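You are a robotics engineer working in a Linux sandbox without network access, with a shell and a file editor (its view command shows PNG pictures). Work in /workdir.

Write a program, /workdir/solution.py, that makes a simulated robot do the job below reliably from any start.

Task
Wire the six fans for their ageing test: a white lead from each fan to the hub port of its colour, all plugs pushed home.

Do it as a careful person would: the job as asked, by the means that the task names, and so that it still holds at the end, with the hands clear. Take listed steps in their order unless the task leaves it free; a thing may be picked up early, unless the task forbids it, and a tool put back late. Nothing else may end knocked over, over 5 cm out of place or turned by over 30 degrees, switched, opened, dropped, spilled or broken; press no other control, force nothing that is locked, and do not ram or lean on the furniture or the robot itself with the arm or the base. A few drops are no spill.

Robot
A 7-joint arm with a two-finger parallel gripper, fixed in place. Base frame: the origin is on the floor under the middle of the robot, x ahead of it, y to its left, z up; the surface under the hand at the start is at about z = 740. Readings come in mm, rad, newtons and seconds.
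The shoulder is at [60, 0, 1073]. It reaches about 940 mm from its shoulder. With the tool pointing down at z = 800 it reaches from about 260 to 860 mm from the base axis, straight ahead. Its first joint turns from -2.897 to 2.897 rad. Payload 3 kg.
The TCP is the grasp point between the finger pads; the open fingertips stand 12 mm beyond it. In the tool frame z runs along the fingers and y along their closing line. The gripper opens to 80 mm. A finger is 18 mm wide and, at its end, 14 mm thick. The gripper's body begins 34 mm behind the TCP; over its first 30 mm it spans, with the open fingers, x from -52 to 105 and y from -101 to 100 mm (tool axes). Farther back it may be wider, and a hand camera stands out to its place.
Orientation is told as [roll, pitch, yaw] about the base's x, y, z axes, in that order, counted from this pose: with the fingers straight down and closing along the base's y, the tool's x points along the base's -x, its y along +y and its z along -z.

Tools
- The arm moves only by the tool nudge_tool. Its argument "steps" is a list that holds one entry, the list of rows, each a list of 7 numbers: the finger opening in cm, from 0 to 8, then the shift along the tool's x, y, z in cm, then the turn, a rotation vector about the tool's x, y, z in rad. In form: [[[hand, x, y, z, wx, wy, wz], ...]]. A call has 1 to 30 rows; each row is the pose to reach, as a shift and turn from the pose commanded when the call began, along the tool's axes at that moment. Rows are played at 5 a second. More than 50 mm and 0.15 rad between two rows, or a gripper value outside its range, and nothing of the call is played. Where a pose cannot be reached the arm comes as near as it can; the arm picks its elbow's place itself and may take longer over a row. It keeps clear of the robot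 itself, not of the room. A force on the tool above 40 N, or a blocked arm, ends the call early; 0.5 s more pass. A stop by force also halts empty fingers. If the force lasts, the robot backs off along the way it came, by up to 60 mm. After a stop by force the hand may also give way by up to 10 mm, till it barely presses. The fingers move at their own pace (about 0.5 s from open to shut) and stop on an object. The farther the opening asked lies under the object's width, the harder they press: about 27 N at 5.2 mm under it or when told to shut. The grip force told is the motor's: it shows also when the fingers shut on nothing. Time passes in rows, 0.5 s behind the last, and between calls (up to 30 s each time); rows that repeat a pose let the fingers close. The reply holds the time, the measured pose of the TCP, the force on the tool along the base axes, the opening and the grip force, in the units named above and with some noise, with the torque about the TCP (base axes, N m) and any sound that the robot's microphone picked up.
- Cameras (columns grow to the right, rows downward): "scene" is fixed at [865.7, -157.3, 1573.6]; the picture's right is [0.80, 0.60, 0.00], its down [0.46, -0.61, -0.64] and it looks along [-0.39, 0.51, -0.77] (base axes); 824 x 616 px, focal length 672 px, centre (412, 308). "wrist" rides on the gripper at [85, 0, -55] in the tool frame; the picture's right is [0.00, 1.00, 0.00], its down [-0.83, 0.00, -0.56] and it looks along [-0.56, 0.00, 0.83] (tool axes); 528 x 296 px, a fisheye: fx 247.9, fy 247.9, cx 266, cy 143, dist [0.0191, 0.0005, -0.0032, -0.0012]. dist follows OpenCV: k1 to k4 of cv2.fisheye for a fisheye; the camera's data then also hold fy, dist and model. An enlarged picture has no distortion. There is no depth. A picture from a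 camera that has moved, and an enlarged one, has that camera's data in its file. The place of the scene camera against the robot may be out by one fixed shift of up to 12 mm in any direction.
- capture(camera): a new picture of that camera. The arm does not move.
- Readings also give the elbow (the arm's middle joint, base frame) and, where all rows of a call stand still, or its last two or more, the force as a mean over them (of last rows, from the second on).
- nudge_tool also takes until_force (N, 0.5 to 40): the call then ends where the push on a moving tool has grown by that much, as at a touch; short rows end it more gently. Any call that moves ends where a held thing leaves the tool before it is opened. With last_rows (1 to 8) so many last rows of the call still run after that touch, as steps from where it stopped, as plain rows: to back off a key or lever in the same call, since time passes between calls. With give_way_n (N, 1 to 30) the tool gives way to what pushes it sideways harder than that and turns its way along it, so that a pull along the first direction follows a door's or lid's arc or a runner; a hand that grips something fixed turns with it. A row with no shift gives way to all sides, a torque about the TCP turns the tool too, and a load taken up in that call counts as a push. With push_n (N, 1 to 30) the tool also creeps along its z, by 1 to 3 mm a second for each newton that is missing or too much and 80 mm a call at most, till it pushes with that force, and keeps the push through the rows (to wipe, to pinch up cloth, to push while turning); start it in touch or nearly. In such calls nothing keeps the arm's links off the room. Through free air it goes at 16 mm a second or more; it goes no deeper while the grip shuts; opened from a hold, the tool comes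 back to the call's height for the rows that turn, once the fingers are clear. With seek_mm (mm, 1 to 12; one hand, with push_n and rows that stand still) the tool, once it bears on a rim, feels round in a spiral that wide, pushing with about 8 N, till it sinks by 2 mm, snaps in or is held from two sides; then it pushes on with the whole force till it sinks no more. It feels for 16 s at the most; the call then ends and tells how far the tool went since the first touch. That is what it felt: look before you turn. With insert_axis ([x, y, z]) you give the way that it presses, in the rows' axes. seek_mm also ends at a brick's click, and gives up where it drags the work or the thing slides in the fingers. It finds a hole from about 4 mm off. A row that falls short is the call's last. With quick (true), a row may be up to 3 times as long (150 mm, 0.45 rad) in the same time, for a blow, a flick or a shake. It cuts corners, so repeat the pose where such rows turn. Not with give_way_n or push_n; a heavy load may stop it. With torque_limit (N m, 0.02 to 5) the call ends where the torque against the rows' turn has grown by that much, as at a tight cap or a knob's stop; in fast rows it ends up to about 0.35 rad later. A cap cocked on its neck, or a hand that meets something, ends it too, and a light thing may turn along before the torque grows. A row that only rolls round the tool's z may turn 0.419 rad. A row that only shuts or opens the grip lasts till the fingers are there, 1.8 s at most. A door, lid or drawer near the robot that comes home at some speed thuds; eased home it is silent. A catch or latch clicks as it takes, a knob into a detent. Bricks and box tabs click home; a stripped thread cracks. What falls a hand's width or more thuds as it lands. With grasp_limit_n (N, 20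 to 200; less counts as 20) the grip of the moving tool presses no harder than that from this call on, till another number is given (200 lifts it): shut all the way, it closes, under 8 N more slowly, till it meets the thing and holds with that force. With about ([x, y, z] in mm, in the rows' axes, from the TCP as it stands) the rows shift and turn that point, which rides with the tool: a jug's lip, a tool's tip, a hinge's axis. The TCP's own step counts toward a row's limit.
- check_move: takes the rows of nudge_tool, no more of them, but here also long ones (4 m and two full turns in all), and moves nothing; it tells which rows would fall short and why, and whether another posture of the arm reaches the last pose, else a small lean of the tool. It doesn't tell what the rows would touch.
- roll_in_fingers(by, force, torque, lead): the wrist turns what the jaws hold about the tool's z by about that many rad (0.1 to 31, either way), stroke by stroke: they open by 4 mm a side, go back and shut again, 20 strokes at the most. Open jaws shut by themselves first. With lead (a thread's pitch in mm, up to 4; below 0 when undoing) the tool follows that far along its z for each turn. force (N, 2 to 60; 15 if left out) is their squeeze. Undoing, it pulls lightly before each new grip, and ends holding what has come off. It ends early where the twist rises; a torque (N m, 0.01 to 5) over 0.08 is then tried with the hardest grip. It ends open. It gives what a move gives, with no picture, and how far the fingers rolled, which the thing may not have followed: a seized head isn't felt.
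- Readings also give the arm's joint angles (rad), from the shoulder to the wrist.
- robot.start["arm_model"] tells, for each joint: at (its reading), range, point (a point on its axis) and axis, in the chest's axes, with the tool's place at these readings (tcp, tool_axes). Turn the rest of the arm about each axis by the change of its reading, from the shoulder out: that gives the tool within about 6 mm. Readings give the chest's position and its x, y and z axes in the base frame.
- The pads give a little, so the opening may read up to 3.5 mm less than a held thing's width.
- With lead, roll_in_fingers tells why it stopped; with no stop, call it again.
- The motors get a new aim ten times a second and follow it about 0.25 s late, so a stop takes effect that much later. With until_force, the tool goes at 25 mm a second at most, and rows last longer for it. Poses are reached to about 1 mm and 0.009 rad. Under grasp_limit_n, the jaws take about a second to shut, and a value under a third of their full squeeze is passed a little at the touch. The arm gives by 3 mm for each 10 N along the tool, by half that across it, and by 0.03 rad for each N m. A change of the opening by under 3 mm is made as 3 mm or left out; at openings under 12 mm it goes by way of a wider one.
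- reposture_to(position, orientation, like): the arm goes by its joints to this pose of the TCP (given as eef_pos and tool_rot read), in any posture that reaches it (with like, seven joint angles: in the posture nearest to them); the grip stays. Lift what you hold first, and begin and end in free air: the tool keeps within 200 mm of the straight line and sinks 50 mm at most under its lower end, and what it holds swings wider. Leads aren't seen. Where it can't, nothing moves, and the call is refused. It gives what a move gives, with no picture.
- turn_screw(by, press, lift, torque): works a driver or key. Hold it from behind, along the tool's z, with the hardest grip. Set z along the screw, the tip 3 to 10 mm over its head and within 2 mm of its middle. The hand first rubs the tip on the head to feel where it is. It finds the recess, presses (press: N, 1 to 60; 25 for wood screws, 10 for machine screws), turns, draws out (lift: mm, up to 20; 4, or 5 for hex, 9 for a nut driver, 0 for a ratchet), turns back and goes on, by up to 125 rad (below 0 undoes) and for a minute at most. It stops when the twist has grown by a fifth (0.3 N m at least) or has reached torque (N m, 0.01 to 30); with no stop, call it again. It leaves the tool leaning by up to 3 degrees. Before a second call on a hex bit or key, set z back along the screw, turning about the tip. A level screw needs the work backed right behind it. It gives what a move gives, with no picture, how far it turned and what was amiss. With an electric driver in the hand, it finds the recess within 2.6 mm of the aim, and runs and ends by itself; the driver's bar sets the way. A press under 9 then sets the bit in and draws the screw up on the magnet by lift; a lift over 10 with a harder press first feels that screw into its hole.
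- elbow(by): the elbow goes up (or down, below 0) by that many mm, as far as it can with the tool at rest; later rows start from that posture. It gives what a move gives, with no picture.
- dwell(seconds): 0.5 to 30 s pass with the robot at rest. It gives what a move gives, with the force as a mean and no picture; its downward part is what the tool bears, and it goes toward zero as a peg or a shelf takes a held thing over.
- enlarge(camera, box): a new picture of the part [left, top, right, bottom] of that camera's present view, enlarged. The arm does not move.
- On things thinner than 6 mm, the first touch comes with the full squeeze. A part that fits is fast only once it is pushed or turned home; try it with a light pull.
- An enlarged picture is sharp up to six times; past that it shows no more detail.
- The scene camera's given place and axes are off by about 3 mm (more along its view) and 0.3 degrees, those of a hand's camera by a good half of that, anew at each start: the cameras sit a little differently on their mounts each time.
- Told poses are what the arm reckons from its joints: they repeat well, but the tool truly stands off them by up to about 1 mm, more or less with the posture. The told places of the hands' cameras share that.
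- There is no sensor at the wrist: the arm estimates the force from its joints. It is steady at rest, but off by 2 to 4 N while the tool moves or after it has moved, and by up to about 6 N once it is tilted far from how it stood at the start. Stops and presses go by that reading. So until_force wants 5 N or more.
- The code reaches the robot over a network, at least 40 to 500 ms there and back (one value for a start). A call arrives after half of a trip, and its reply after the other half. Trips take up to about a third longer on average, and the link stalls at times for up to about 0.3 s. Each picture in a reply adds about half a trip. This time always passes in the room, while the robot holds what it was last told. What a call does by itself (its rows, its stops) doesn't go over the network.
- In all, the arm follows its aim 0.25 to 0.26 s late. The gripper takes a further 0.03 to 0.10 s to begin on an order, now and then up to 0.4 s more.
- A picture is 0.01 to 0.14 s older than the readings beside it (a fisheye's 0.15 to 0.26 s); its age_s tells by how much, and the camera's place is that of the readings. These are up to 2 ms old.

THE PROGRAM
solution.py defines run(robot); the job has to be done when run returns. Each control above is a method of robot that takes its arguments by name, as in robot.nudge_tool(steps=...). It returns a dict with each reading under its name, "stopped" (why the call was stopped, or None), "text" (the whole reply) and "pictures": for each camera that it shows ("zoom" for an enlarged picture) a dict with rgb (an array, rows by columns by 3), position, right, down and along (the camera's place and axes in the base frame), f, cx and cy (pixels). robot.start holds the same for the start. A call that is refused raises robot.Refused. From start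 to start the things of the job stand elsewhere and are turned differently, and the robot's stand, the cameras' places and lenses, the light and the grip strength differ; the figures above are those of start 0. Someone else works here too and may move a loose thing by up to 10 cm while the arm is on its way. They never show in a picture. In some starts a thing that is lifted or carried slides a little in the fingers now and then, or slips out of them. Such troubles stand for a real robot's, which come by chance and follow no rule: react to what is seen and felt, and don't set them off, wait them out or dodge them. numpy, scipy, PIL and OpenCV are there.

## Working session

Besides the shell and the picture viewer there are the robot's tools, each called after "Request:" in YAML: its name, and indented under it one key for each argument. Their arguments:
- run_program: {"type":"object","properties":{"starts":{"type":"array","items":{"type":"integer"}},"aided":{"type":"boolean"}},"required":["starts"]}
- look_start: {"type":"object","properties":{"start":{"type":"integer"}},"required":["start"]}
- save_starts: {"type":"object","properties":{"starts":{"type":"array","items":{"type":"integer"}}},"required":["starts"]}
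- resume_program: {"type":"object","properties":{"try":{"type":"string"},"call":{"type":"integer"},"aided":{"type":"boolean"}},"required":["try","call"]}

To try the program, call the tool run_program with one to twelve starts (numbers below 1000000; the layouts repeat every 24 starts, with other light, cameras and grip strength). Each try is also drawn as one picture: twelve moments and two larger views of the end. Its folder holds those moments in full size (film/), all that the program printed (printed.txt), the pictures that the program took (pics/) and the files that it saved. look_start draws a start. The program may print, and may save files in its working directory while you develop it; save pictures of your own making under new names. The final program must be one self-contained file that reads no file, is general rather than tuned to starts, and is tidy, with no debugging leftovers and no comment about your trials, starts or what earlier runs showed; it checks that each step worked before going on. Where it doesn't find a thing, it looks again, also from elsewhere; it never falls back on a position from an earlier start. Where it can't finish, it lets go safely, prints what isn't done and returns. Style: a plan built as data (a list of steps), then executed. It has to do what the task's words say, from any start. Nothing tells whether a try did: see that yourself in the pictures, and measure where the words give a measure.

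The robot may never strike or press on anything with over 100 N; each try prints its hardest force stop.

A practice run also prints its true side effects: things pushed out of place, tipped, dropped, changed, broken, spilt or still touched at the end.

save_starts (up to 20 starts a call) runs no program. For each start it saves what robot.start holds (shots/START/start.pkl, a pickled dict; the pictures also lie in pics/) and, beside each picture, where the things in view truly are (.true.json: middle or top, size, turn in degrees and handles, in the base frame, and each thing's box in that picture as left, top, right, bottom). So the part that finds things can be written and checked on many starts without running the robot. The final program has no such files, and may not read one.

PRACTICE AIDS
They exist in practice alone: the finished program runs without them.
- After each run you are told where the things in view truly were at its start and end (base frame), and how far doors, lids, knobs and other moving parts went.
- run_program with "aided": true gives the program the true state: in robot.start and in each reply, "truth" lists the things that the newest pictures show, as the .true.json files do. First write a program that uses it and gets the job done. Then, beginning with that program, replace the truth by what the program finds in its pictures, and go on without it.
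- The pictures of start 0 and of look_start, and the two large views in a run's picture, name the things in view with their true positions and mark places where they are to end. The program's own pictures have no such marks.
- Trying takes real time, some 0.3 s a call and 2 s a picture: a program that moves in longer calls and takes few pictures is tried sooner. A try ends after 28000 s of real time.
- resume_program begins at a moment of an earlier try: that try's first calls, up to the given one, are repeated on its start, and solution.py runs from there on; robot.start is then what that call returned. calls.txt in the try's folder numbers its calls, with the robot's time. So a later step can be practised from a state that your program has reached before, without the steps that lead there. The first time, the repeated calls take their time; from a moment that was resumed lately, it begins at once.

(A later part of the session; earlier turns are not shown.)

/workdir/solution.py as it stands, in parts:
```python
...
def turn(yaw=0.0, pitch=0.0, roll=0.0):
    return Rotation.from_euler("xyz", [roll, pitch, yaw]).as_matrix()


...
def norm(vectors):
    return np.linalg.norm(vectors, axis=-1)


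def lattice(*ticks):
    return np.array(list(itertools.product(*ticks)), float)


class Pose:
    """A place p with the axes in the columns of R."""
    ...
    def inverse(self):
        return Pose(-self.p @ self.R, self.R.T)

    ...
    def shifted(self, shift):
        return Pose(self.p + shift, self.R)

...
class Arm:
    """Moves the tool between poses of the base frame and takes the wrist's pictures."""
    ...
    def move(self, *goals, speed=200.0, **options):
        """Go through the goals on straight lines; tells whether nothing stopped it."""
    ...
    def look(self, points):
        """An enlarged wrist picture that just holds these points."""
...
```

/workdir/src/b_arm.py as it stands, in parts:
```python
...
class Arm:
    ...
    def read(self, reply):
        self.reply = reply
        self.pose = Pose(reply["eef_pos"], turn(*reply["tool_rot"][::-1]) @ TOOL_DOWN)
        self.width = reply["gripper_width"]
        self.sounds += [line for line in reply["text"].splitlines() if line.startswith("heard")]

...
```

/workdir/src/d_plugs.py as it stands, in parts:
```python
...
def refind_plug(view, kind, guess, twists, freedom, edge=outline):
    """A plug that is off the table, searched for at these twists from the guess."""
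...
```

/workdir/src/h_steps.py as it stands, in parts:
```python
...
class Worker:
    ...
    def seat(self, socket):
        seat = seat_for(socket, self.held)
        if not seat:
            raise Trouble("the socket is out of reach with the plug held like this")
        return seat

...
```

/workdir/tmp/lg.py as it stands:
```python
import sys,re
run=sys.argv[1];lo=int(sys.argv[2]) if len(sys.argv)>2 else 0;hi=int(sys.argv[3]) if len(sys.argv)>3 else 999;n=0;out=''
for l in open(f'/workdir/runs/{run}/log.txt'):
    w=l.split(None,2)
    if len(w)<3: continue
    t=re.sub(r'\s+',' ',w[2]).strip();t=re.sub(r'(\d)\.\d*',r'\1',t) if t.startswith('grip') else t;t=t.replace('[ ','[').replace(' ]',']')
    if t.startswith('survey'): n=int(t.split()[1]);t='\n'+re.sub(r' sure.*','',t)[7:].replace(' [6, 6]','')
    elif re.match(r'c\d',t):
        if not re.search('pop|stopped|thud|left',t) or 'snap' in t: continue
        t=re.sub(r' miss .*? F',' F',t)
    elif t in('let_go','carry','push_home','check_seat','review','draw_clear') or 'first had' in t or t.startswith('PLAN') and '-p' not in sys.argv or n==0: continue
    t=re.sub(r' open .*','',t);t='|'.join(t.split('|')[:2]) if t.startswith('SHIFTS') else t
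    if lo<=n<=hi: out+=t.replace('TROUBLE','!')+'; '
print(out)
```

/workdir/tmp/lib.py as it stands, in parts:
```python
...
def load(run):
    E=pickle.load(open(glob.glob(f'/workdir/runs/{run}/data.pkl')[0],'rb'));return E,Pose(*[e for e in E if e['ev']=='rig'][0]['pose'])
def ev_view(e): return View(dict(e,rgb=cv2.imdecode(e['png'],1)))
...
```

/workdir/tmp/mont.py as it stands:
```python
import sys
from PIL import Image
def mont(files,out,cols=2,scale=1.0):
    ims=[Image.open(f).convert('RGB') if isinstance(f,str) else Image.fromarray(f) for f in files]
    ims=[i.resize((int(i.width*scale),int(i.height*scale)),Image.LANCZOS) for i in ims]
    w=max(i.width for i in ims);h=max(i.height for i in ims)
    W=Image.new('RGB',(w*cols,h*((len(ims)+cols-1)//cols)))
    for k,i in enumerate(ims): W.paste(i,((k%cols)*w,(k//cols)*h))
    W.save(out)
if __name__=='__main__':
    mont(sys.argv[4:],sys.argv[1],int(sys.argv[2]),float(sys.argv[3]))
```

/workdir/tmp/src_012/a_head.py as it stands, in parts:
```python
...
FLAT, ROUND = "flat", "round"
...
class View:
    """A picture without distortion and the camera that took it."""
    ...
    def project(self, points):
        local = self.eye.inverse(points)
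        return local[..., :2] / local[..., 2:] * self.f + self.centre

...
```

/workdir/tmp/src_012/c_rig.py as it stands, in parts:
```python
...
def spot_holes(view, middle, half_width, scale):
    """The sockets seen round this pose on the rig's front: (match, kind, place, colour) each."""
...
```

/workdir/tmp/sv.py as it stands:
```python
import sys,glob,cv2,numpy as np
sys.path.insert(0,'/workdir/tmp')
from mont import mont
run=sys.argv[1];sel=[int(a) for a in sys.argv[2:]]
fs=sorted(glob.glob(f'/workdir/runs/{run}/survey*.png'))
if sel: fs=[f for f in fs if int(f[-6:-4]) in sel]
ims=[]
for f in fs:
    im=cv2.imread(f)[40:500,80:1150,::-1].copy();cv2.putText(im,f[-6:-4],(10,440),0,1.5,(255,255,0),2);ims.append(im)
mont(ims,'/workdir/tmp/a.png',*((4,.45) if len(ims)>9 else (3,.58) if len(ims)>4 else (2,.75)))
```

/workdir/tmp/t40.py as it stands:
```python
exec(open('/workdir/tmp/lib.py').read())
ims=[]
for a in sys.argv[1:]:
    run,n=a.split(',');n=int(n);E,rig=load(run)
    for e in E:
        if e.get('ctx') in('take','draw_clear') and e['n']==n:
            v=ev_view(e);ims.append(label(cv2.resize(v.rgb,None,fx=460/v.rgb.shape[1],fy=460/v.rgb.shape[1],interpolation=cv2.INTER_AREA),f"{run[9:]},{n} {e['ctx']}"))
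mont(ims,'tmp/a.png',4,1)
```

View /workdir/tmp/a.png

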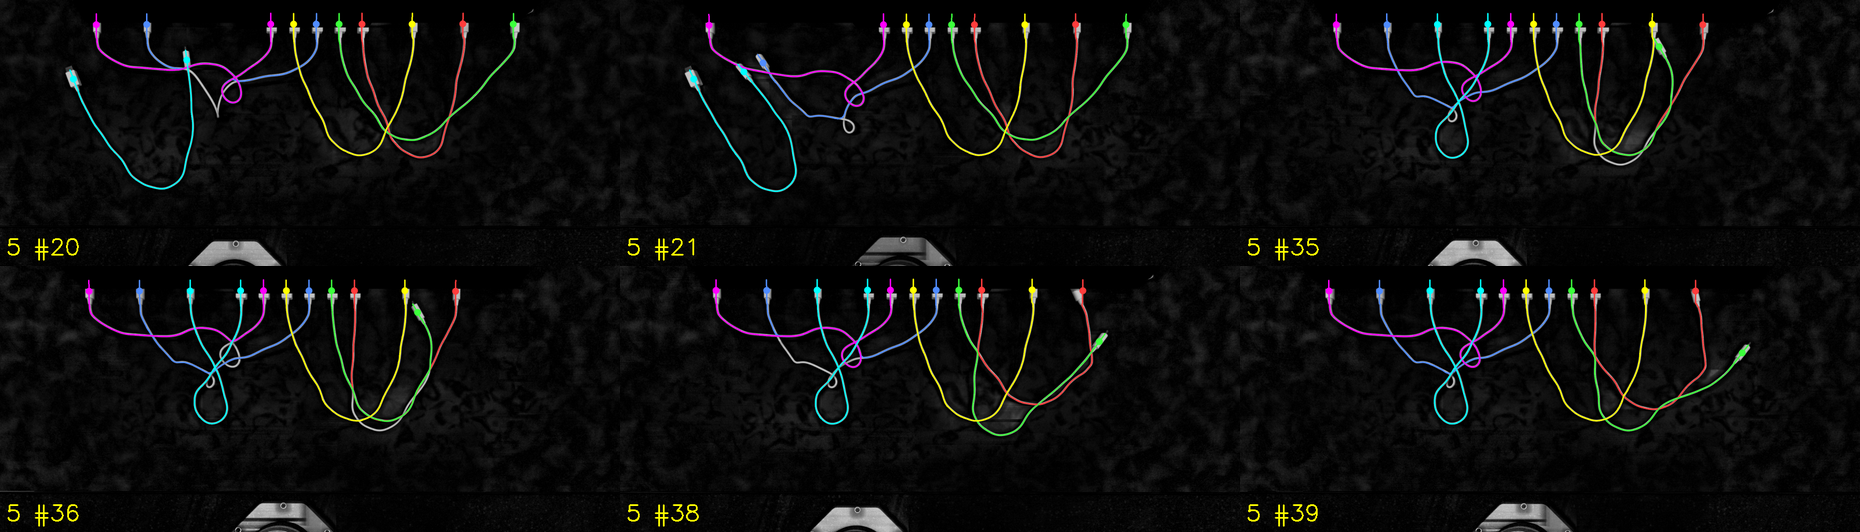

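```bash
cd /workdir && rm -f tmp/a.png; cat src/[a-y]_*.py > solution.py && cat >> solution.py <<'E'

def run(robot):
    import pickle
    np.set_printoptions(suppress=True,precision=2)
    r=robot.capture(camera='wrist'); robot.start['pictures']=r['pictures']
    arm=Arm(robot); p0=arm.pose; rig=Pose([671.6,-131.1,740.66],turn(np.radians(.17)))
    print(rig.inverse(p0.p))
    for t in r['truth']:
        if 'lead' not in t['name'] and ('plug' not in t['name'] or norm(np.array(t['centre'])-p0.p)<40): print(str(t)[:170])
    def at(x,y,z): return p0.shifted(rig.R@[x,y,z])
    arm.opening=0; P={}
    for d in (-12,-5,-25,-50):
        arm.move(at(d,0,0),speed=30)
        v=arm.look(rig([0,-17.9,42])+lattice((-25,5),(-22,22),(-10,10)))
        cv2.imwrite('near%d.png'%-d,v.rgb[...,::-1]); P[d]=(vars(v)|dict(eye=(v.eye.p,v.eye.R)),arm.pose.p,arm.pose.R,arm.width)
    pickle.dump(P,open('near.pkl','wb'))
    for y,z in [(y,0) for y in (0,.5,1,1.5,2,2.5,3,3.5,-.5,-1)]+[(1.5,z) for z in (1,2,3,-1,-2,-3)]:
        arm.move(at(-4,y,z),speed=20)
        ok=arm.move(at(4,y,z),speed=4,until_force=7)
        print(y,z,ok,(arm.pose.p-p0.p)@rig.R,arm.reply['ft_force'],arm.sounds)
        arm.move(arm.aim.shifted(rig.R@[-7,0,0]),speed=20)
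E
```

```text
(no output)
```

Request:
resume_program:
  try: "013_start21"
  call: 316
  aided: true

```text
start 21: the program ran to its end; ended at 480 s after 61 calls; force stops 0; side effects: age lead2 a is still touched; picture: runs/014_start21/film.png
truly, at the start (base frame, mm): test lead middle [474.0, 220.0, 742.0]; flat plug middle [611.0, 257.0, 744.0], turned -92.0 degrees; round plug middle [608.0, 173.0, 745.0], turned -92.0 degrees; test lead middle [436.0, 37.0, 743.0]; flat plug middle [540.0, 135.0, 744.0], turned -64.0 degrees; round plug middle [578.0, 58.0, 746.0], turned -66.0 degrees; test lead middle [512.0, -19.0, 742.0]; flat plug middle [654.0, -16.0, 744.0], turned -106.0 degrees; round plug middle [631.0, -97.0, 745.0], turned -106.0 degrees; test lead middle [439.0, -165.0, 742.0]; flat plug middle [575.0, -123.0, 744.0], turned -90.0 degrees; round plug middle [575.0, -207.0, 745.0], turned -90.0 degrees; test lead middle [528.0, -382.0, 742.0]; flat plug middle [657.0, -320.0, 744.0], turned -82.0 degrees; round plug middle [670.0, -404.0, 745.0], turned -82.0 degrees; test lead middle [542.0, -546.0, 742.0]
truly, at the end (base frame, mm): test lead middle [474.0, 220.0, 742.0]; flat plug middle [611.0, 257.0, 744.0], turned -92.0 degrees; round plug middle [608.0, 173.0, 745.0], turned -92.0 degrees; test lead middle [547.0, 30.0, 757.0]; flat plug middle [664.0, -40.0, 782.0], turned -90.0 degrees; round plug middle [664.0, 40.0, 782.0], turned -90.0 degrees; test lead middle [564.0, -15.0, 763.0]; flat plug middle [648.0, -149.0, 779.0], turned -90.0 degrees; round plug middle [664.0, 120.0, 782.0], turned -90.0 degrees; test lead middle [375.0, -166.0, 741.0]; flat plug middle [426.0, -123.0, 744.0], turned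 -102.0 degrees; round plug middle [563.0, -183.0, 746.0], turned -108.0 degrees; test lead middle [495.0, -340.0, 742.0]; flat plug middle [580.0, -263.0, 744.0], turned -92.0 degrees; round plug middle [669.0, -403.0, 746.0], turned -97.0 degrees; test lead middle [542.0, -546.0, 742.0]
[-26.35 -18.22  51.24]
{'name': 'flat plug', 'centre': [655.0, -151.0, 782.0], 'size': [16.0, 9.0, 36.0], 'yaw': -90.0, 'tilt': 90, 'foot_top_z': [777.0, 787.0]}
0 0 False [ 0.1 -0.1 -0.1] [0.3, 0.4, 1.9] []
0.5 0 False [0.1 0.4 0. ] [0.3, 2.2, 1.0] []
1 0 False [0.2 0.8 0.3] [0.1, 0.9, -1.0] []
1.5 0 False [ 0.41  1.8  -0.4 ] [-1.1, 0.8, -1.2] []
2 0 True [2.41 2.49 0.1 ] [-5.8, 0.2, 2.3] []
2.5 0 False [1.81 2.49 0.2 ] [-0.8, 0.9, 0.6] []
3 0 False [2.01 2.49 0.  ] [-1.1, 0.9, 1.3] []
3.5 0 False [ 1.81  3.19 -0.3 ] [0.1, -0.3, 0.0] []
-0.5 0 False [ 0.1 -0.   0.4] [0.1, -0.1, 1.7] []
-1 0 False [ 0.1 -0.8 -0.2] [-0.2, 0.1, 1.2] []
1.5 1 False [0.2 1.3 1.3] [0.0, 0.2, 1.8] []
1.5 2 False [0.61 1.8  1.2 ] [-0.3, 0.9, 0.2] []
1.5 3 False [0.2 1.6 3.5] [-0.8, 0.4, 2.3] []
1.5 -1 False [-0.2  1.6 -0.6] [1.5, 0.3, 1.5] []
1.5 -2 False [ 0.2  1.2 -2.5] [0.4, 0.1, 0.9] []
1.5 -3 False [ 0.41  1.7  -2.4 ] [0.1, 0.0, 0.1] []
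```

```bash
cd /workdir && cat > tmp/t50.py <<'E'
exec(open('/workdir/tmp/lib.py').read())
E,rig=load('013_start21');e=[e for e in E if e['ev']=='look'][0];v=ev_view(e);T=Pose(*e['tool']);ims=[]
seam=e['w']/2+9.8;err=np.array([1.5,-1.3,-3.5])
points = np.vstack([lattice((8.8,), (-seam, seam), np.linspace(-4, 8, 10)),lattice(np.linspace(-7, 7, 10), (0.7 - seam, seam - 0.7), (-6,))])
print(v.rgb.shape)
k=3;im=cv2.resize(v.rgb,None,fx=k,fy=k,interpolation=cv2.INTER_CUBIC)
for q in v.project(T(points-err)): cv2.circle(im,tuple(int((c+.5)*k) for c in q),2,(255,0,0),-1)
top=im
P=pickle.load(open('runs/014_start21/near.pkl','rb'))
for d in (-5,-12,-25,-50):
    dd,p,R,w=P[d];v=View.__new__(View);v.__dict__.update(dd);v.eye=Pose(dd['eye'][0]+R@err,dd['eye'][1]);im=v.rgb.copy();T=Pose(p,R)
    for q in v.project(rig(np.array([0,-17.9,42])+lattice((0,),(-7,7),(-3.2,3.2)))): cv2.circle(im,tuple(int(c+.5) for c in q),2,(255,0,0),-1)
    for q in v.project(T(lattice((9,),(-8,8),range(-8,13,2)))): cv2.circle(im,tuple(int(c+.5) for c in q),2,(255,255,0),-1)
    ims.append(cv2.resize(im,(top.shape[1]//4,)*2))
Image.fromarray(np.vstack([top,np.hstack(ims)])).save('tmp/a.png')
E
python3 tmp/t50.py; grep -h " cam " runs/01[1-3]_*/log.txt | sed 's/.*cam//;s/shoul.*//' | tr '\n' ' '
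```

```text
(528, 528, 3)
 [-0.4 -0.5 -2. ]   [ 1.  0. -2.]   [-0.1  0.1  0.5]   [-1.9 -0.1  2.4]   [ 1.1  1.6 -1.6]   [0.1 0.4 0.8]   [-0.8  2.1 -0.5]   [ 0.8  0.7 -0.8]   [-0.7 -0.3 -2.1]   [ 0.  -0.3 -0.3]   [-1.3  0.8  0.1]   [ 1.5 -0.1  1. ]   [ 3.4  1.9 -3.7]   [ 1.  0. -2.]   [0.  0.4 0.7]   [ 1.1  0.7 -0.8]   [ 2.3 -1.6 -4.2]   [-0.8  0.5  1. ]   [ 1.5 -1.3 -3.5]   [ 1.  -3.1  0.8]   [ 3.1  1.9 -1.6]   [-0.7 -0.3 -0.8]   [ 0.3  1.9 -3.4]   [1.5 1.1 0.1]   [-0.1 -0.8 -0.4]   [-0.5  1.5  0.3]   [-0.5 -1.1 -0.7]   [ 0.7  1.2 -3.2]  
```

View /workdir/tmp/a.png

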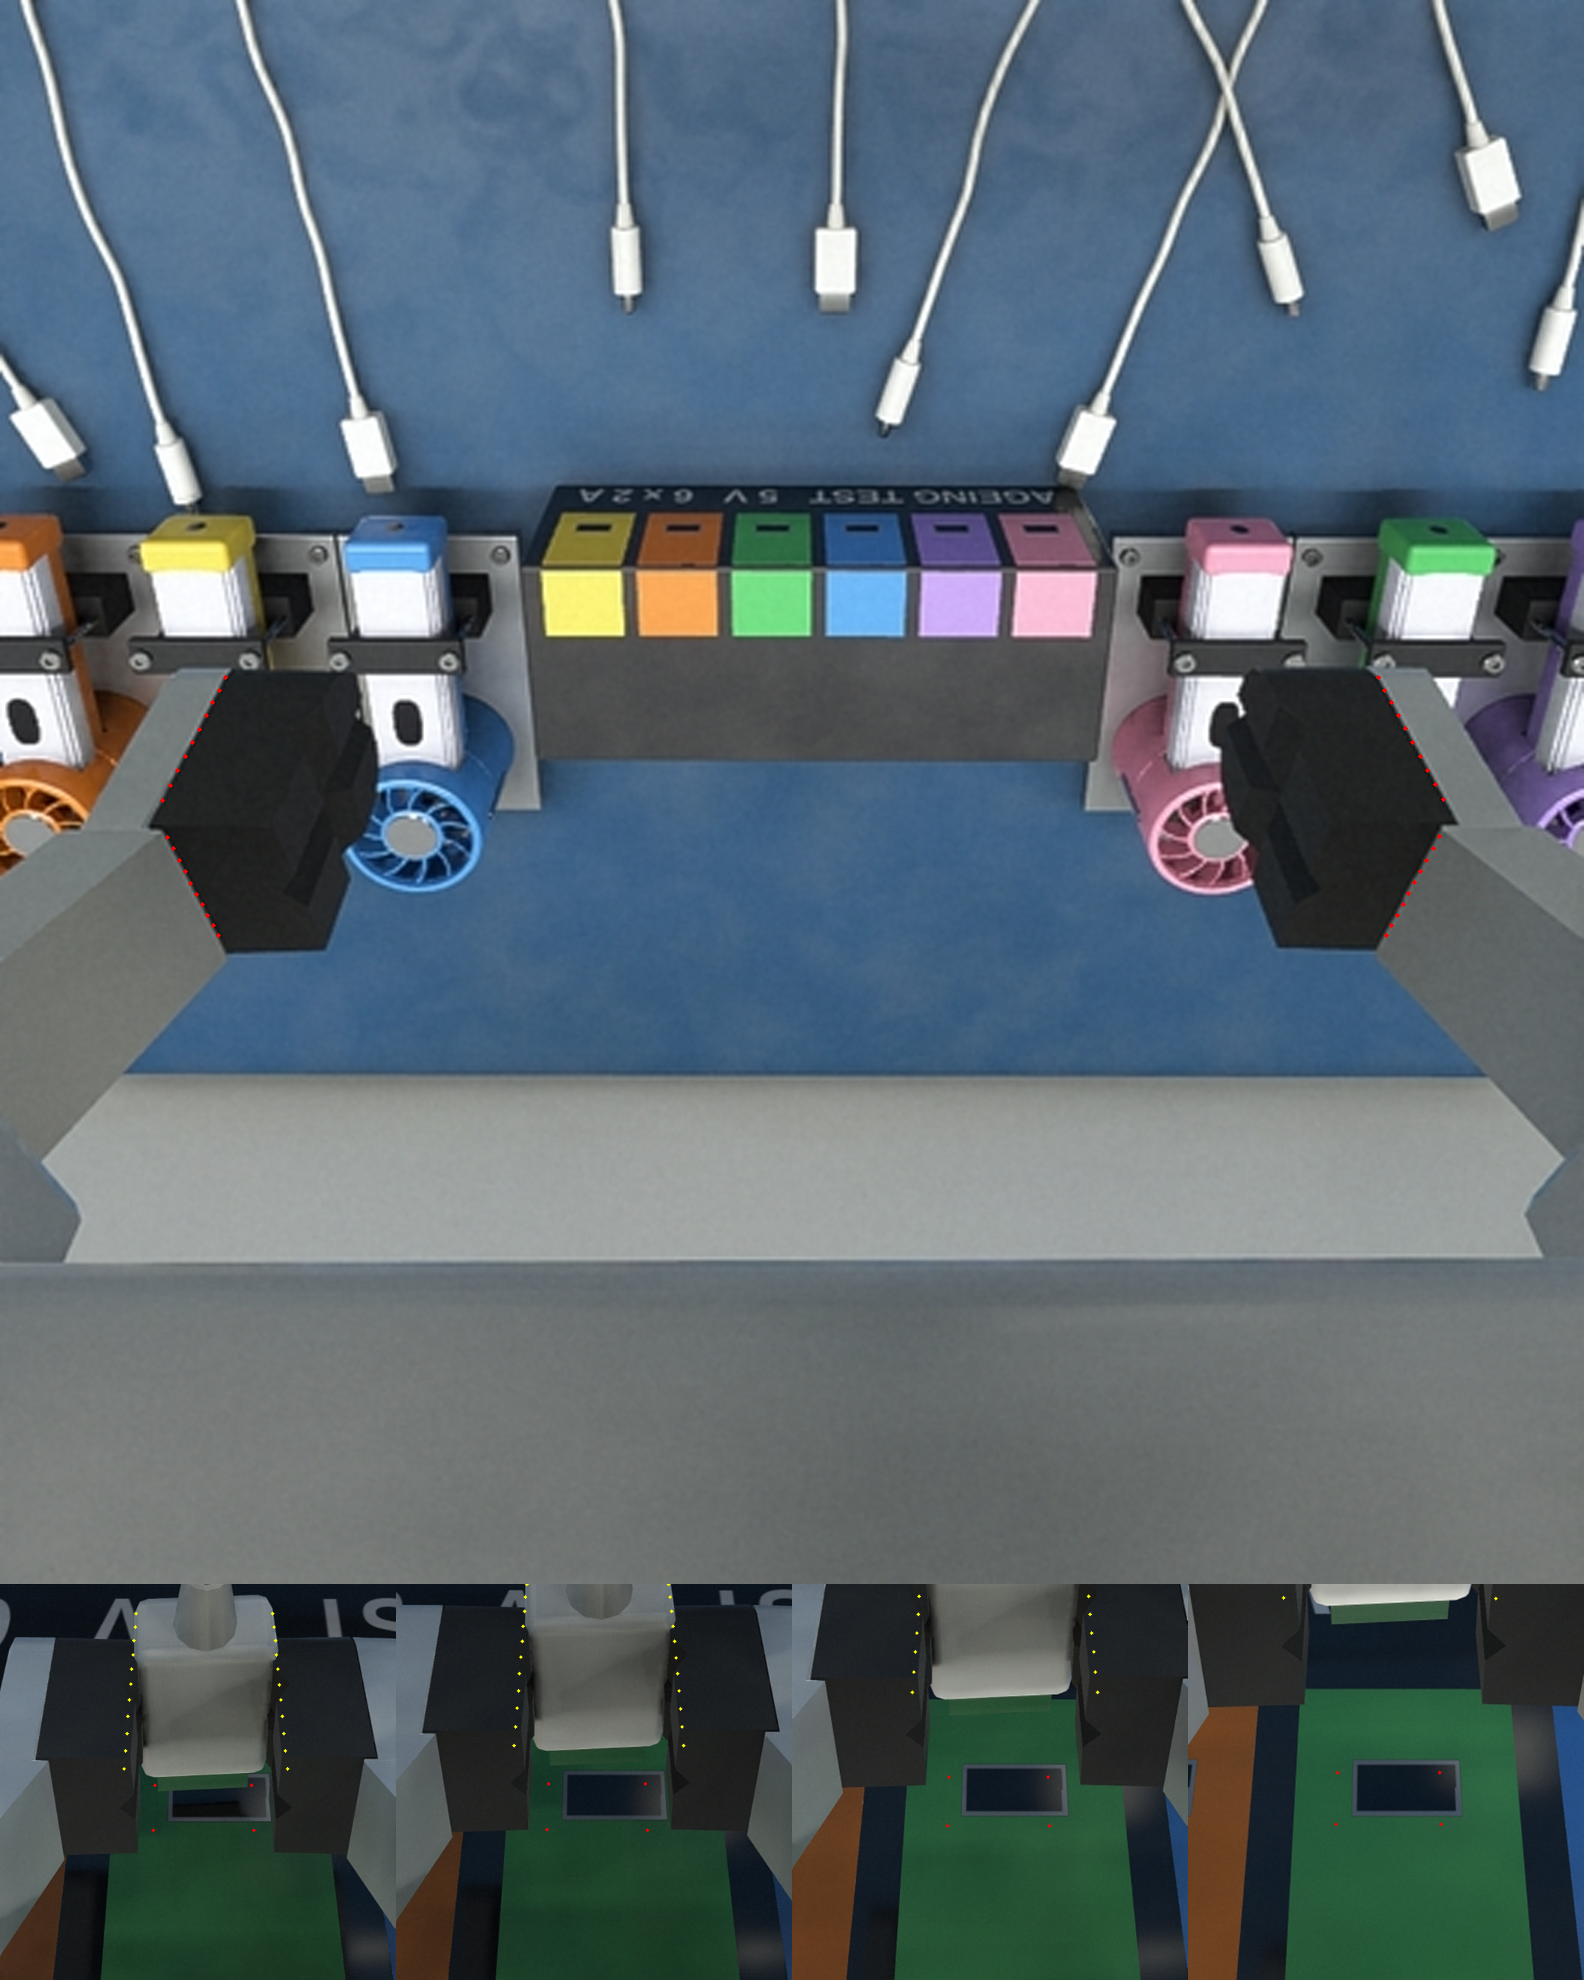

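```bash
cd /workdir && cat > tmp/t51.py <<'E'
exec(open('/workdir/tmp/lib.py').read())
from multiprocessing import Pool
def one(run):
    E,rig=load(run);out={'f':[],'l':[],'r':[]};low=[]
    for e in E:
        if e.get('ctx')=='check_seat':
            v=ev_view(e);k,c,p=e['socket'];seat=Pose(p,rig.R)@Pose([-13,0,0])
            s=refind_plug(v,k,seat,lattice(range(-9,4),range(-2,3),*[(0,)]*4),(3,1,.3,.02,.03,.1));d=seat.inverse@s.pose
            if s.match>.6: out['f' if k==FLAT else 'l' if rig.inverse(p)[1]>0 else 'r'].append(d.p[:2])
            if s.match<.9: low.append((e['call'],k[0]+c[:3],round(float(s.match),2)))
    return run[4:]+' '+' '.join('%s %s±%s'%(k,np.median(v,0).round(1),np.std(v,0).round(1)) for k,v in out.items() if v)+str(low)
print(*Pool(2).map(one,sys.argv[1:]),sep='\n')
E
python3 tmp/t51.py $(ls runs | grep 013_)
```

```text
start17 f [ 0.2 -0.2]±[0.2 0.2] l [ 0.6 -0. ]±[0.2 0.1] r [0.5 0.1]±[0.3 0.1][]
start19 f [ 0.4 -0.1]±[0.2 0.2] l [0.6 0.2]±[0.1 0.2] r [0.6 0. ]±[0.1 0.2][]
start21 f [ 0.9 -0.1]±[0. 0.] l [0.4 0. ]±[0.2 0.3][]
start24 f [0.4 0.1]±[0.2 0.2] l [0.6 0.1]±[0.2 0.1] r [0.4 0.1]±[0.1 0.1][]
start27 f [0.4 0. ]±[0.5 0.2] l [0.5 0.3]±[0.2 0.3] r [ 0.6 -0.1]±[0.2 0.1][]
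start28 f [ 0.5 -0.1]±[0.3 0.4] l [-0.  -0.1]±[0.5 0.4] r [ 0.3 -0.1]±[0.2 0.1][]
start30 f [ 0.3 -0.2]±[0.3 0.2] l [0.3 0.2]±[0.2 0.1] r [ 0.3 -0.1]±[0.4 0.1][]
start31 f [-0.1  0.1]±[0.3 0.2] l [-0.2  0.2]±[0.3 0.1] r [0.4 0.2]±[0.3 0.1][]
start32 f [0.4 0. ]±[0.3 0.1] l [0.6 0.1]±[0.4 0.2] r [0.3 0.2]±[0.2 0.1][]
start34 f [0.1 0.4]±[0.2 0.2] l [-0.4  0.2]±[0.2 0.2] r [0.  0.3]±[0.3 0.3][]
start35 f [0.5 0. ]±[0.2 0.1] l [0.5 0. ]±[0.2 0.1] r [0.7 0.2]±[0.1 0.1][]
start38 f [0.9 0.3]±[0.1 0.1] l [0.9 0.5]±[0.2 0.2] r [1.1 0.4]±[0.2 0.2][]
```

```bash
cd /workdir && ls shots | head -30 | tr '\n' ' '; python3 - <<'E'
import json,glob
for f in glob.glob('shots/21/pics/*.true.json')[:1]:
    T=json.load(open(f));T=T if isinstance(T,list) else T.get('things',T)
    print({str(t.get('name')) for t in T}); print([str(t)[:150] for t in T if 'plug' not in t['name'] and 'lead' not in t['name']])
E
cat > tmp/t52.py <<'E'
exec(open('/workdir/tmp/lib.py').read())
E,rig=load('013_start21')
for e in E:
    if e.get('ctx')=='check_seat':
        v=ev_view(e);k,c,p=e['socket'];seat=Pose(p,rig.R)@Pose([-13,0,0])
        s=refind_plug(v,k,seat,lattice(range(-9,4),range(-2,3),*[(0,)]*4),(3,1,.3,.02,.03,.1));d=seat.inverse@s.pose;print('seat',e['call'],k,c,d.p.round(1),s.match)
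    if e.get('ctx') in('survey','rig') and e['n']<24 and e['n']%3<2:
        v=ev_view(e);q=v.project(rig([0,-54,42]))
        if (q>10).all() and (q<518).all():
            H=[rig.inverse(h[2]) for h in spot_holes(v,rig@Pose([0,0,42]),120,.3) if h[1]==FLAT]
            if H: print(e['n'],e['call'],len(H),np.mean([((h[1])%36-18,h[2]) for h in H],0).round(1),rig.inverse(v.eye.p).round())
E
python3 tmp/t52.py
```

```text
0 1 10 11 12 13 14 15 16 17 18 19 2 20 21 22 23 3 4 5 6 7 8 9 {'test lead', 'round plug', 'flat plug'}
[]
0 3 6 [ 1.4 42.4] [-218.   -8.  449.]
0 4 6 [ 0.4 45.5] [-219.   -9.  453.]
0 7 6 [-0.  42.9] [-117.   -0.  178.]
1 21 3 [ 0.9 46.2] [-221.   -1.  504.]
3 58 3 [ 1.1 44.8] [-232.  -71.  494.]
seat 79 round pink [0.2 0.3 0.1] 1.0
4 87 3 [ 1.6 44.8] [-221.   -1.  503.]
seat 108 flat pink [ 0.9 -0.1  0.2] 1.0
6 126 3 [ 1.5 44.9] [-232.  -69.  494.]
7 147 3 [ 1.1 45. ] [-221.    0.  504.]
9 227 3 [ 1.6 43.6] [-233.  -71.  492.]
10 249 3 [ 1.9 43.9] [-220.   -0.  504.]
seat 270 round green [ 0.5 -0.3  0.1] 1.0
12 302 3 [ 1.8 43.3] [-231.  -70.  493.]
13 343 3 [ 2.2 43.2] [-224.   -1.  503.]
15 423 3 [ 1.9 43.2] [-232.  -71.  494.]
16 447 3 [ 1.9 43. ] [-221.   -2.  504.]
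18 528 3 [ 2.  43.3] [-232.  -70.  494.]
19 568 3 [ 2.2 43.2] [-223.   -0.  503.]
21 616 3 [ 2.3 42.7] [-230.  -69.  494.]
22 656 3 [ 2.1 42.7] [-222.   -0.  504.]
```

```bash
cd /workdir && cat src/[a-y]_*.py > solution.py && cat >> solution.py <<'E'

def run(robot):
    np.set_printoptions(suppress=True,precision=1)
    r=robot.capture(camera='wrist'); robot.start['pictures']=r['pictures']
    print({k:v for k,v in robot.start.items() if 'joint' in k or 'elbow' in k})
    arm=Arm(robot); p0=arm.pose; rig=Pose([671.6,-131.1,740.66],turn(np.radians(.17)))
    def at(x,y,z): return p0.shifted(rig.R@[x,y,z])
    arm.opening=0
    for y,z in [(y,0) for y in (1.2,1.5,1.8,4,4.4,4.8,5.2)]+[(3,z) for z in (.8,1.2,1.6,2,2.5,-.8,-1.2,-1.6,-2,-2.5)]:
        arm.move(at(-3,y,z),speed=20); a=(arm.pose.p-p0.p)@rig.R
        ok=arm.move(at(4,y,z),speed=4,until_force=10)
        print(y,z,a[1:],(arm.pose.p-p0.p)@rig.R,arm.sounds or '')
        arm.move(arm.aim.shifted(rig.R@[-7,0,0]),speed=20)
    import pickle;P={}
    for i,(d,by) in enumerate(((-20,0),(-20,60),(-20,-40),(-20,-40))):
        arm.move(at(d,2.7,0),speed=30)
        if by: arm.read(robot.elbow(by=by)); arm.aim=arm.pose; arm.settled=False
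        v=arm.look(rig([0,-17.9,42])+lattice((-25,5),(-22,22),(-10,10)));v.eye=v.eye.shifted(arm.pose.R@[1.5,-1.3,-3.5])
        print({k:v for k,v in arm.reply.items() if 'joint' in k},[rig.inverse(h[2]) for h in spot_holes(v,rig@Pose([0,-18,42]),20,.2)])
        P[i]=(vars(v)|dict(eye=(v.eye.p,v.eye.R)),arm.pose.p,arm.pose.R,arm.width)
    pickle.dump(P,open('near.pkl','wb'))
E
```

```text
(no output)
```

Request:
resume_program:
  try: "013_start21"
  call: 316

```text
start 21: the program ran to its end; ended at 481 s after 67 calls; force stops 0; side effects: age lead2 a is still touched; picture: runs/015_start21/film.png
truly, at the start (base frame, mm): test lead middle [474.0, 220.0, 742.0]; flat plug middle [611.0, 257.0, 744.0], turned -92.0 degrees; round plug middle [608.0, 173.0, 745.0], turned -92.0 degrees; test lead middle [436.0, 37.0, 743.0]; flat plug middle [540.0, 135.0, 744.0], turned -64.0 degrees; round plug middle [578.0, 58.0, 746.0], turned -66.0 degrees; test lead middle [512.0, -19.0, 742.0]; flat plug middle [654.0, -16.0, 744.0], turned -106.0 degrees; round plug middle [631.0, -97.0, 745.0], turned -106.0 degrees; test lead middle [439.0, -165.0, 742.0]; flat plug middle [575.0, -123.0, 744.0], turned -90.0 degrees; round plug middle [575.0, -207.0, 745.0], turned -90.0 degrees; test lead middle [528.0, -382.0, 742.0]; flat plug middle [657.0, -320.0, 744.0], turned -82.0 degrees; round plug middle [670.0, -404.0, 745.0], turned -82.0 degrees; test lead middle [542.0, -546.0, 742.0]
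truly, at the end (base frame, mm): test lead middle [474.0, 220.0, 742.0]; flat plug middle [611.0, 257.0, 744.0], turned -92.0 degrees; round plug middle [608.0, 173.0, 745.0], turned -92.0 degrees; test lead middle [547.0, 30.0, 757.0]; flat plug middle [664.0, -40.0, 782.0], turned -90.0 degrees; round plug middle [664.0, 40.0, 782.0], turned -90.0 degrees; test lead middle [558.0, -13.0, 764.0]; flat plug middle [634.0, -149.0, 781.0], turned -90.0 degrees; round plug middle [664.0, 120.0, 782.0], turned -90.0 degrees; test lead middle [375.0, -166.0, 741.0]; flat plug middle [426.0, -123.0, 744.0], turned -102.0 degrees; round plug middle [563.0, -183.0, 746.0], turned -108.0 degrees; test lead middle [495.0, -340.0, 742.0]; flat plug middle [580.0, -263.0, 744.0], turned -92.0 degrees; round plug middle [669.0, -403.0, 746.0], turned -97.0 degrees; flat plug middle [652.0, -455.0, 744.0], turned -68.0 degrees
{'joint angles': [2.049, -0.855, -2.311, 1.99, -1.011, 0.654, 0.374], 'elbow': [241.2, -216.0, 1237.9], "joints allow a turn about the tool's z of": [2.094, -4.014]}
1.2 0 [ 2.  -0.2] [ 0.8  2.  -0.5] 
1.5 0 [1.6 0.2] [0.2 1.1 0.1] 
1.8 0 [ 1.8 -0.3] [ 2.1  2.7 -0.4] 
4 0 [4.3 0. ] [ 2.5  3.3 -0.6] 
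4.4 0 [ 4.6 -0.6] [ 2.   3.3 -0.5] 
4.8 0 [4.8 0.1] [0.1 4.4 0. ] 
5.2 0 [5.7 0.1] [ 0.1  5.3 -0.2] 
3 0.8 [3.3 0.8] [2.5 3.  0.3] 
3 1.2 [3.3 1.3] [2.5 3.  0.3] 
3 1.6 [3.2 1.2] [-0.1  3.   1. ] 
3 2 [3.  2.6] [2.6 3.  1.4] 
3 2.5 [3.  2.7] [3.1 2.9 1.9] 
3 -0.8 [3.3 0.1] [0.7 3.1 1. ] 
3 -1.2 [ 3.4 -2.6] [ 0.5  2.9 -2.1] 
3 -1.6 [ 3.6 -1.7] [ 0.7  3.2 -1.4] 
3 -2 [ 2.9 -2.5] [ 0.5  3.  -2. ] 
3 -2.5 [ 3.3 -2.9] [ 0.6  2.8 -2.5] 
{'joint angles': [1.995, -0.84, -2.281, 2.054, -1.051, 0.648, 0.407], "joints allow a turn about the tool's z of": [2.094, -4.014]} [array([ -0. , -15.2,  40.8])]
{'joint angles': [2.44, -0.606, -2.737, 2.117, -0.497, 0.41, 0.08], "joints allow a turn about the tool's z of": [2.094, -4.014]} [array([  0. , -16. ,  40.6])]
{'joint angles': [2.004, -0.826, -2.3, 2.065, -1.031, 0.616, 0.386], "joints allow a turn about the tool's z of": [2.094, -4.014]} [array([  0. , -15.4,  40.6])]
{'joint angles': [1.845, -1.012, -2.101, 2.037, -1.26, 0.813, 0.49], "joints allow a turn about the tool's z of": [2.094, -4.189]} [array([ -0. , -15.2,  40.6])]
```

```bash
cd /workdir && grep -h -B3 -A1 "passed its limit" runs/013_*/log.txt | cut -c1-170; python3 tmp/lg.py 013_start24 7 40 | cut -c1-330; python3 tmp/sv.py 013_start24 9 10 11 12 13 14 15 16 17 18 19 20 21 22 23 24 25 26 27 28
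```

```text
 701   448   grip [-210.9  203.5   12. ] [  0.    0.  -16.7] open 13.0 stretch 320
 702   451    c379 until_force tcp [-210.3  203.6   14.7] [  0.2  -0.1 -16.6] miss [ 0.6  0.  -0.3] F [ 2.8 -0.1  0.9] w 13.0 0.1 
 703   453    c380 until_force tcp [-210.2  203.2   12.3] [  0.1   0.  -16.6] miss [ 0.7 -0.3  0.3] F [ 1.4 -0.8  2.6] w 13.0 0.2 
 704   454    c381  tcp [-210.8  203.1   12.5] [  0.1   0.  -16.6] miss [ 0.  -0.4  0.5] F [-0.5 -1.8  1.4] w 1.8 39.3 stopped in row 2: the force on the tool passed its 
 713   458    c382 until_force plug [-287.9  188.2   13.8] [  0.1  -0.1 -16.6] miss [-0.1  0.1  0. ] F [ 2.9 -0.2 -0.6] w 1.8 38.7 
--
1238   927   grip [-116.5  244.1   12. ] [ 0.  0. -2.] open 13.0 stretch 557
1240   930    c705 until_force tcp [-116.2  244.4   14.3] [ 0.1  0.1 -1.7] miss [ 0.4  0.3 -0.7] F [ 0.5 -0.8  1.7] w 12.7 0.1 
1241   932    c706 until_force tcp [-116.2  244.4   11.9] [ 0.1  0.  -1.7] miss [ 0.4  0.3 -0.1] F [ 0.5 -0.9  2.9] w 12.7 0.3 
1242   933    c707  tcp [-116.5  244.1   12. ] [ 0.  -0.1 -2.1] miss [ 0. -0.  0.] F [-0.  -0.7  1.2] w 3.4 0.2 stopped in row 1: the force on the tool passed its limit a
1245   936    c708 until_force plug [-154.5  269.1   13.8] [ 0.  -0.2 -2.1] miss [ 0.2 -0.3  0. ] F [ 0.6 -0.3  0.3] w 1.5 37.1 

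7; ! review other leads lie differently now; 
8; take round pink; grip [-84 166 13] [-0 -5 -16]; SLID 2.0 0.7; 
9; take flat pink; grip [-60 246 13] [0 -5 -16]; 
10; take round green; grip [-101 -23 13] [0 -5 4]; SLID 1.4 0.2; 
11; take flat green; ! take the plug is not seen where it was; 
12; take flat green; SHIFTS 20 plug [-96 65] | 4 b35 [-125 69] ; grip [-122 87 12] [0 0 -37]; 
13; take flat green; grip [-126 72 13] [0 -5 -36]; ! shut_on the fingers shut to 8.4 mm on what should be 16.0 mm wide; 
14 [5, 6]; take flat green; SHIFTS 21 plug [-125 70] | 1 b0 [-129 40] ; grip [-146 87 12] [0 0 -36]; 
15; take flat green; SHIFTS 17 plug [-150 85] | 4 b35 [-179 92] ; grip [-176 108 12] [0 0 -43]; 
16 [5, 6]; take flat green; SHIFTS 2 plug [-114 378] | 48 b311 [-114 378] ; ! take the fingers have no room at the plug or along its cable; 
17 [5, 6]; take flat green; SHIFTS 18 plug [-181 88] | 2 b0 [-210 98] ; grip [-181 88 12] [0 0 -49]; 
18 [5, 6]; take flat green; SHIFTS 1 plug [-109 378] | 46 b275 [-108 379]; grip [-209 303 12] [0 0 150]; 
19; take flat green; ! take the plug is not seen where it was; 
20; take flat green; SHIFTS 16 plug [-208 91] | 5 b35 [-249 77] ; grip [-219 124 12] [0 0 -92]; 
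21; take flat green; grip [-266 81 13] [0 -5 -107]; SLID 1.6 3.9; 
22; take flat purple; grip [-46 366 13] [-0 -5 -7]; c505 until_force plug [-18.6 54. 42.4] [0.1 0.3 -0.] F [-6.6 -0.4 4.4] w 15.0 37.0 stopped in row 11: TOUCH; c511 until_force plug [-17.8 54.3 42.9] [0.1 0.3 0.] F [-4.4 0.1 3.6] w 15.0 36.8 stopped in row 12: TOUCH; c517 until_force plug [-20.8 54.2 40.8] [-0.3 0.1 0.1] F [-2.
23; take flat blue; SHIFTS 12 plug [-205 -52] | 4 b47 [-224 -13] ; grip [-252 -46 12] [0 0 -6]; 
24; take flat blue; grip [-228 -12 13] [0 -5 -6]; c569 until_force plug [-13.7 18. 41.8] [0. 0.5 -0.1] F [2.6 -0.6 -1.4] w 14.8 37.2 stopped in row 14: TOUCH; SLID -0.7 5.8; 
25; take round blue; SHIFTS 26 plug [-188 -70] | 4 b35 [-226 -46] ; grip [-223 -71 12] [0 0 -2]; 
26; take round blue; grip [-228 -91 13] [-0 -5 -36]; 
27; take flat purple; grip [-154 66 13] [-0 -5 -72]; SLID 1.8 -3.8; 
28; take round purple; SHIFTS 6 plug [-25 294] | 10 b95 [-99 286] ; grip [-101 239 12] [0 0 5]; 
29; take round purple; SHIFTS 15 plug [-84 241] | 4 b35 [-122 265] ; grip [-116 244 12] [0 0 -2]; c707 tcp [-116.5 244.1 12.] [0. -0.1 -2.1] F [-0. -0.7 1.2] w 3.4 0.2 stopped in row 1: the force on the tool passed its limit at 40 N (the readings are from af; 
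30; take round purple; grip [-113 275 13] [0 -5 20]; SLID 1.4 0.7; 
31; inspect; stand_back; 
```

View /workdir/tmp/a.png

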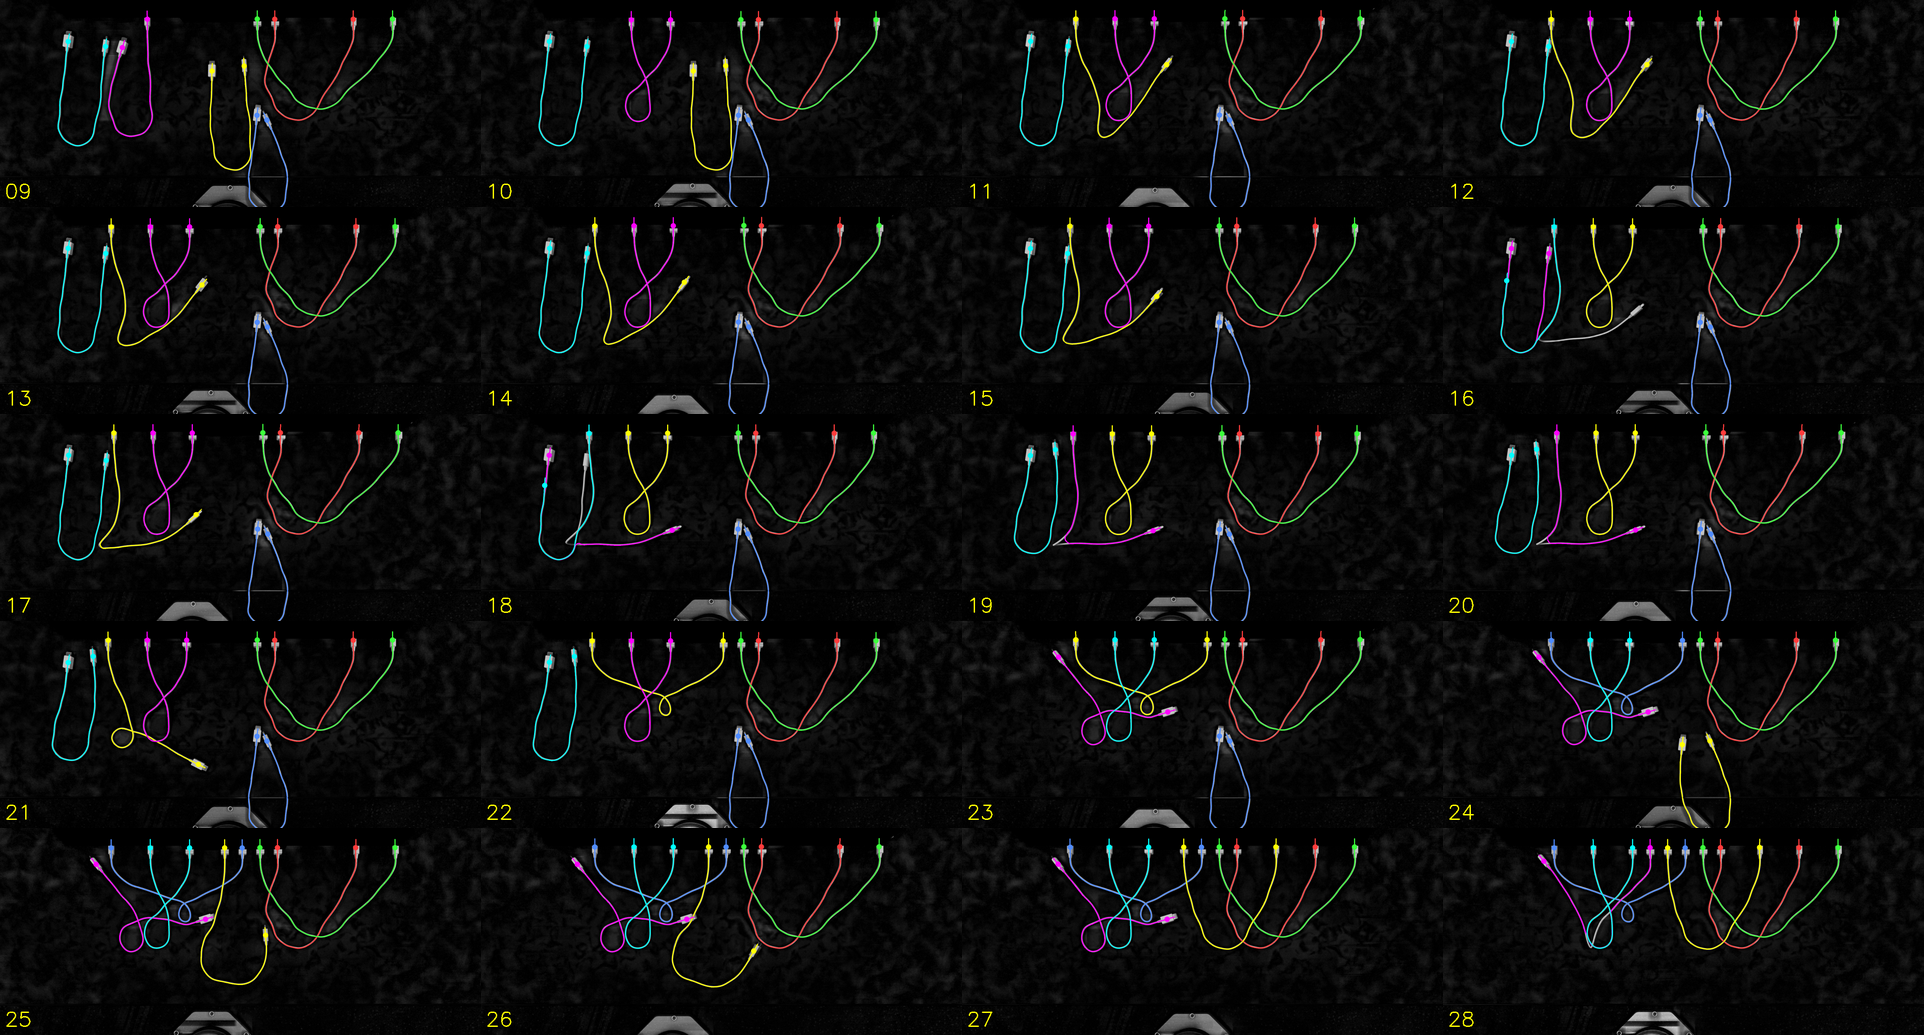

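```bash
cd /workdir && sed -i 's/460/310/g; s/,4,1)/,6,1)/' tmp/t40.py && python3 tmp/t40.py 013_start24,{11,12,13,14,15,17,19,20,21}; awk '/survey 22 /{f=1} /survey 23 /{f=0} f' runs/013_start24/log.txt | grep " c[45]" | cut -c12-150 | head -16; grep -h "c56[89]\|c57[45]" runs/013_start24/log.txt | cut -c12-150
```

```text
   c497 until_force tcp [-46.  366.6  16.2] [-0.1 -5.9 -7.8] miss [ 0.6  0.3 -0.4] F [-0.9 -0.2  3. ] w 28.1 0.1 
   c498 until_force tcp [-46.2 366.3  13.9] [-0.1 -5.9 -7.8] miss [0.5 0.  0.3] F [-0.4  0.   2.7] w 28.1 0.0 
   c499  tcp [-46.  366.3  14.2] [ 0.  -5.9 -7.8] miss [0.6 0.1 0.6] F [-0.5 -0.1  4.7] w 15.0 36.3 
   c500  plug [-72.8  53.7  61.4] [-0.1  0.1 -0. ] miss [ 0.2 -0.3 -0.6] F [-1.7  0.4  1.9] w 15.0 37.2 
   c501  plug [-72.7  54.1  61.5] [-0.1  0.1 -0. ] miss [ 0.2  0.1 -0.4] F [-1.8  0.5  1.8] w 15.0 36.8 
   c503  plug [-33.1  54.1  41.4] [ 0.1 -0.3 -0. ] miss [ 0.9  0.1 -0.6] F [-0.9  0.2  0.3] w 15.0 37.3 
   c504 until_force plug [-22.7  54.4  41.9] [-0.  -0.3 -0. ] miss [ 0.3  0.4 -0.1] F [ 0.4 -0.4  0.3] w 15.0 36.9 
   c505 until_force plug [-18.6  54.   42.4] [ 0.1  0.3 -0. ] miss [-12.5   0.    0.5] F [-6.6 -0.4  4.4] w 15.0 37.0 stopped in row 11: TO
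   c506  plug [-72.   53.7  60.9] [ 0.2 -0.3 -0.1] miss [ 1.  -0.3 -1.1] F [ 0.8 -0.4  0.7] w 15.0 37.3 
   c507  plug [-71.9  53.8  60.7] [ 0.2 -0.3 -0.1] miss [ 0.9 -0.2 -1.2] F [ 0.6 -0.4  0.8] w 15.0 36.6 
   c509  plug [-33.4  54.7  43.3] [ 0.2 -0.4  0.1] miss [ 0.6  0.6 -0.7] F [-0.9 -1.2  1.6] w 15.0 37.0 
   c510 until_force plug [-22.   54.5  43.3] [-0.2 -0.1  0. ] miss [ 1.   0.5 -0.7] F [-0.6 -1.   0.8] w 15.0 36.8 
   c511 until_force plug [-17.8  54.3  42.9] [0.1 0.3 0. ] miss [-11.8   0.3  -1. ] F [-4.4  0.1  3.6] w 15.0 36.8 stopped in row 12: TOUCH
   c512  plug [-72.9  53.6  62.2] [-0.3 -0.5  0.1] miss [ 0.1 -0.4  0.2] F [ 0.2 -1.1  2.2] w 15.0 36.3 
   c513  plug [-72.6  53.6  62.2] [-0.3 -0.5  0.1] miss [ 0.3 -0.4  0.1] F [ 0.4 -0.9  1.7] w 15.0 37.2 
   c515  plug [-33.8  53.7  40.9] [-0.3 -0.5  0.1] miss [ 0.1 -0.3  0.9] F [-0.8 -0.8  0.9] w 15.0 37.0 
   c568 until_force plug [-23.   18.   42.2] [ 0.   0.  -0.1] miss [ 0.  -0.1  0.2] F [-0.3  0.1  0.8] w 15.0 36.9 
   c569 until_force plug [-13.7  18.   41.8] [ 0.   0.5 -0.1] miss [-7.6 -0.1 -0.2] F [ 2.6 -0.6 -1.4] w 14.8 37.2 stopped in row 14: TOUCH
   c574 until_force plug [-23.3  18.   43.7] [ 0.2 -0.4  0.4] miss [-0.3 -0.1 -0.3] F [-1.   0.7  0.7] w 14.8 36.8 
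   c575 until_force plug [-11.6  18.2  42.9] [-0.1  0.2 -0.1] miss [-5.6  0.2 -1.1] F [-16.5  -0.6   3.2] w 14.8 37.2 heard: snap
```

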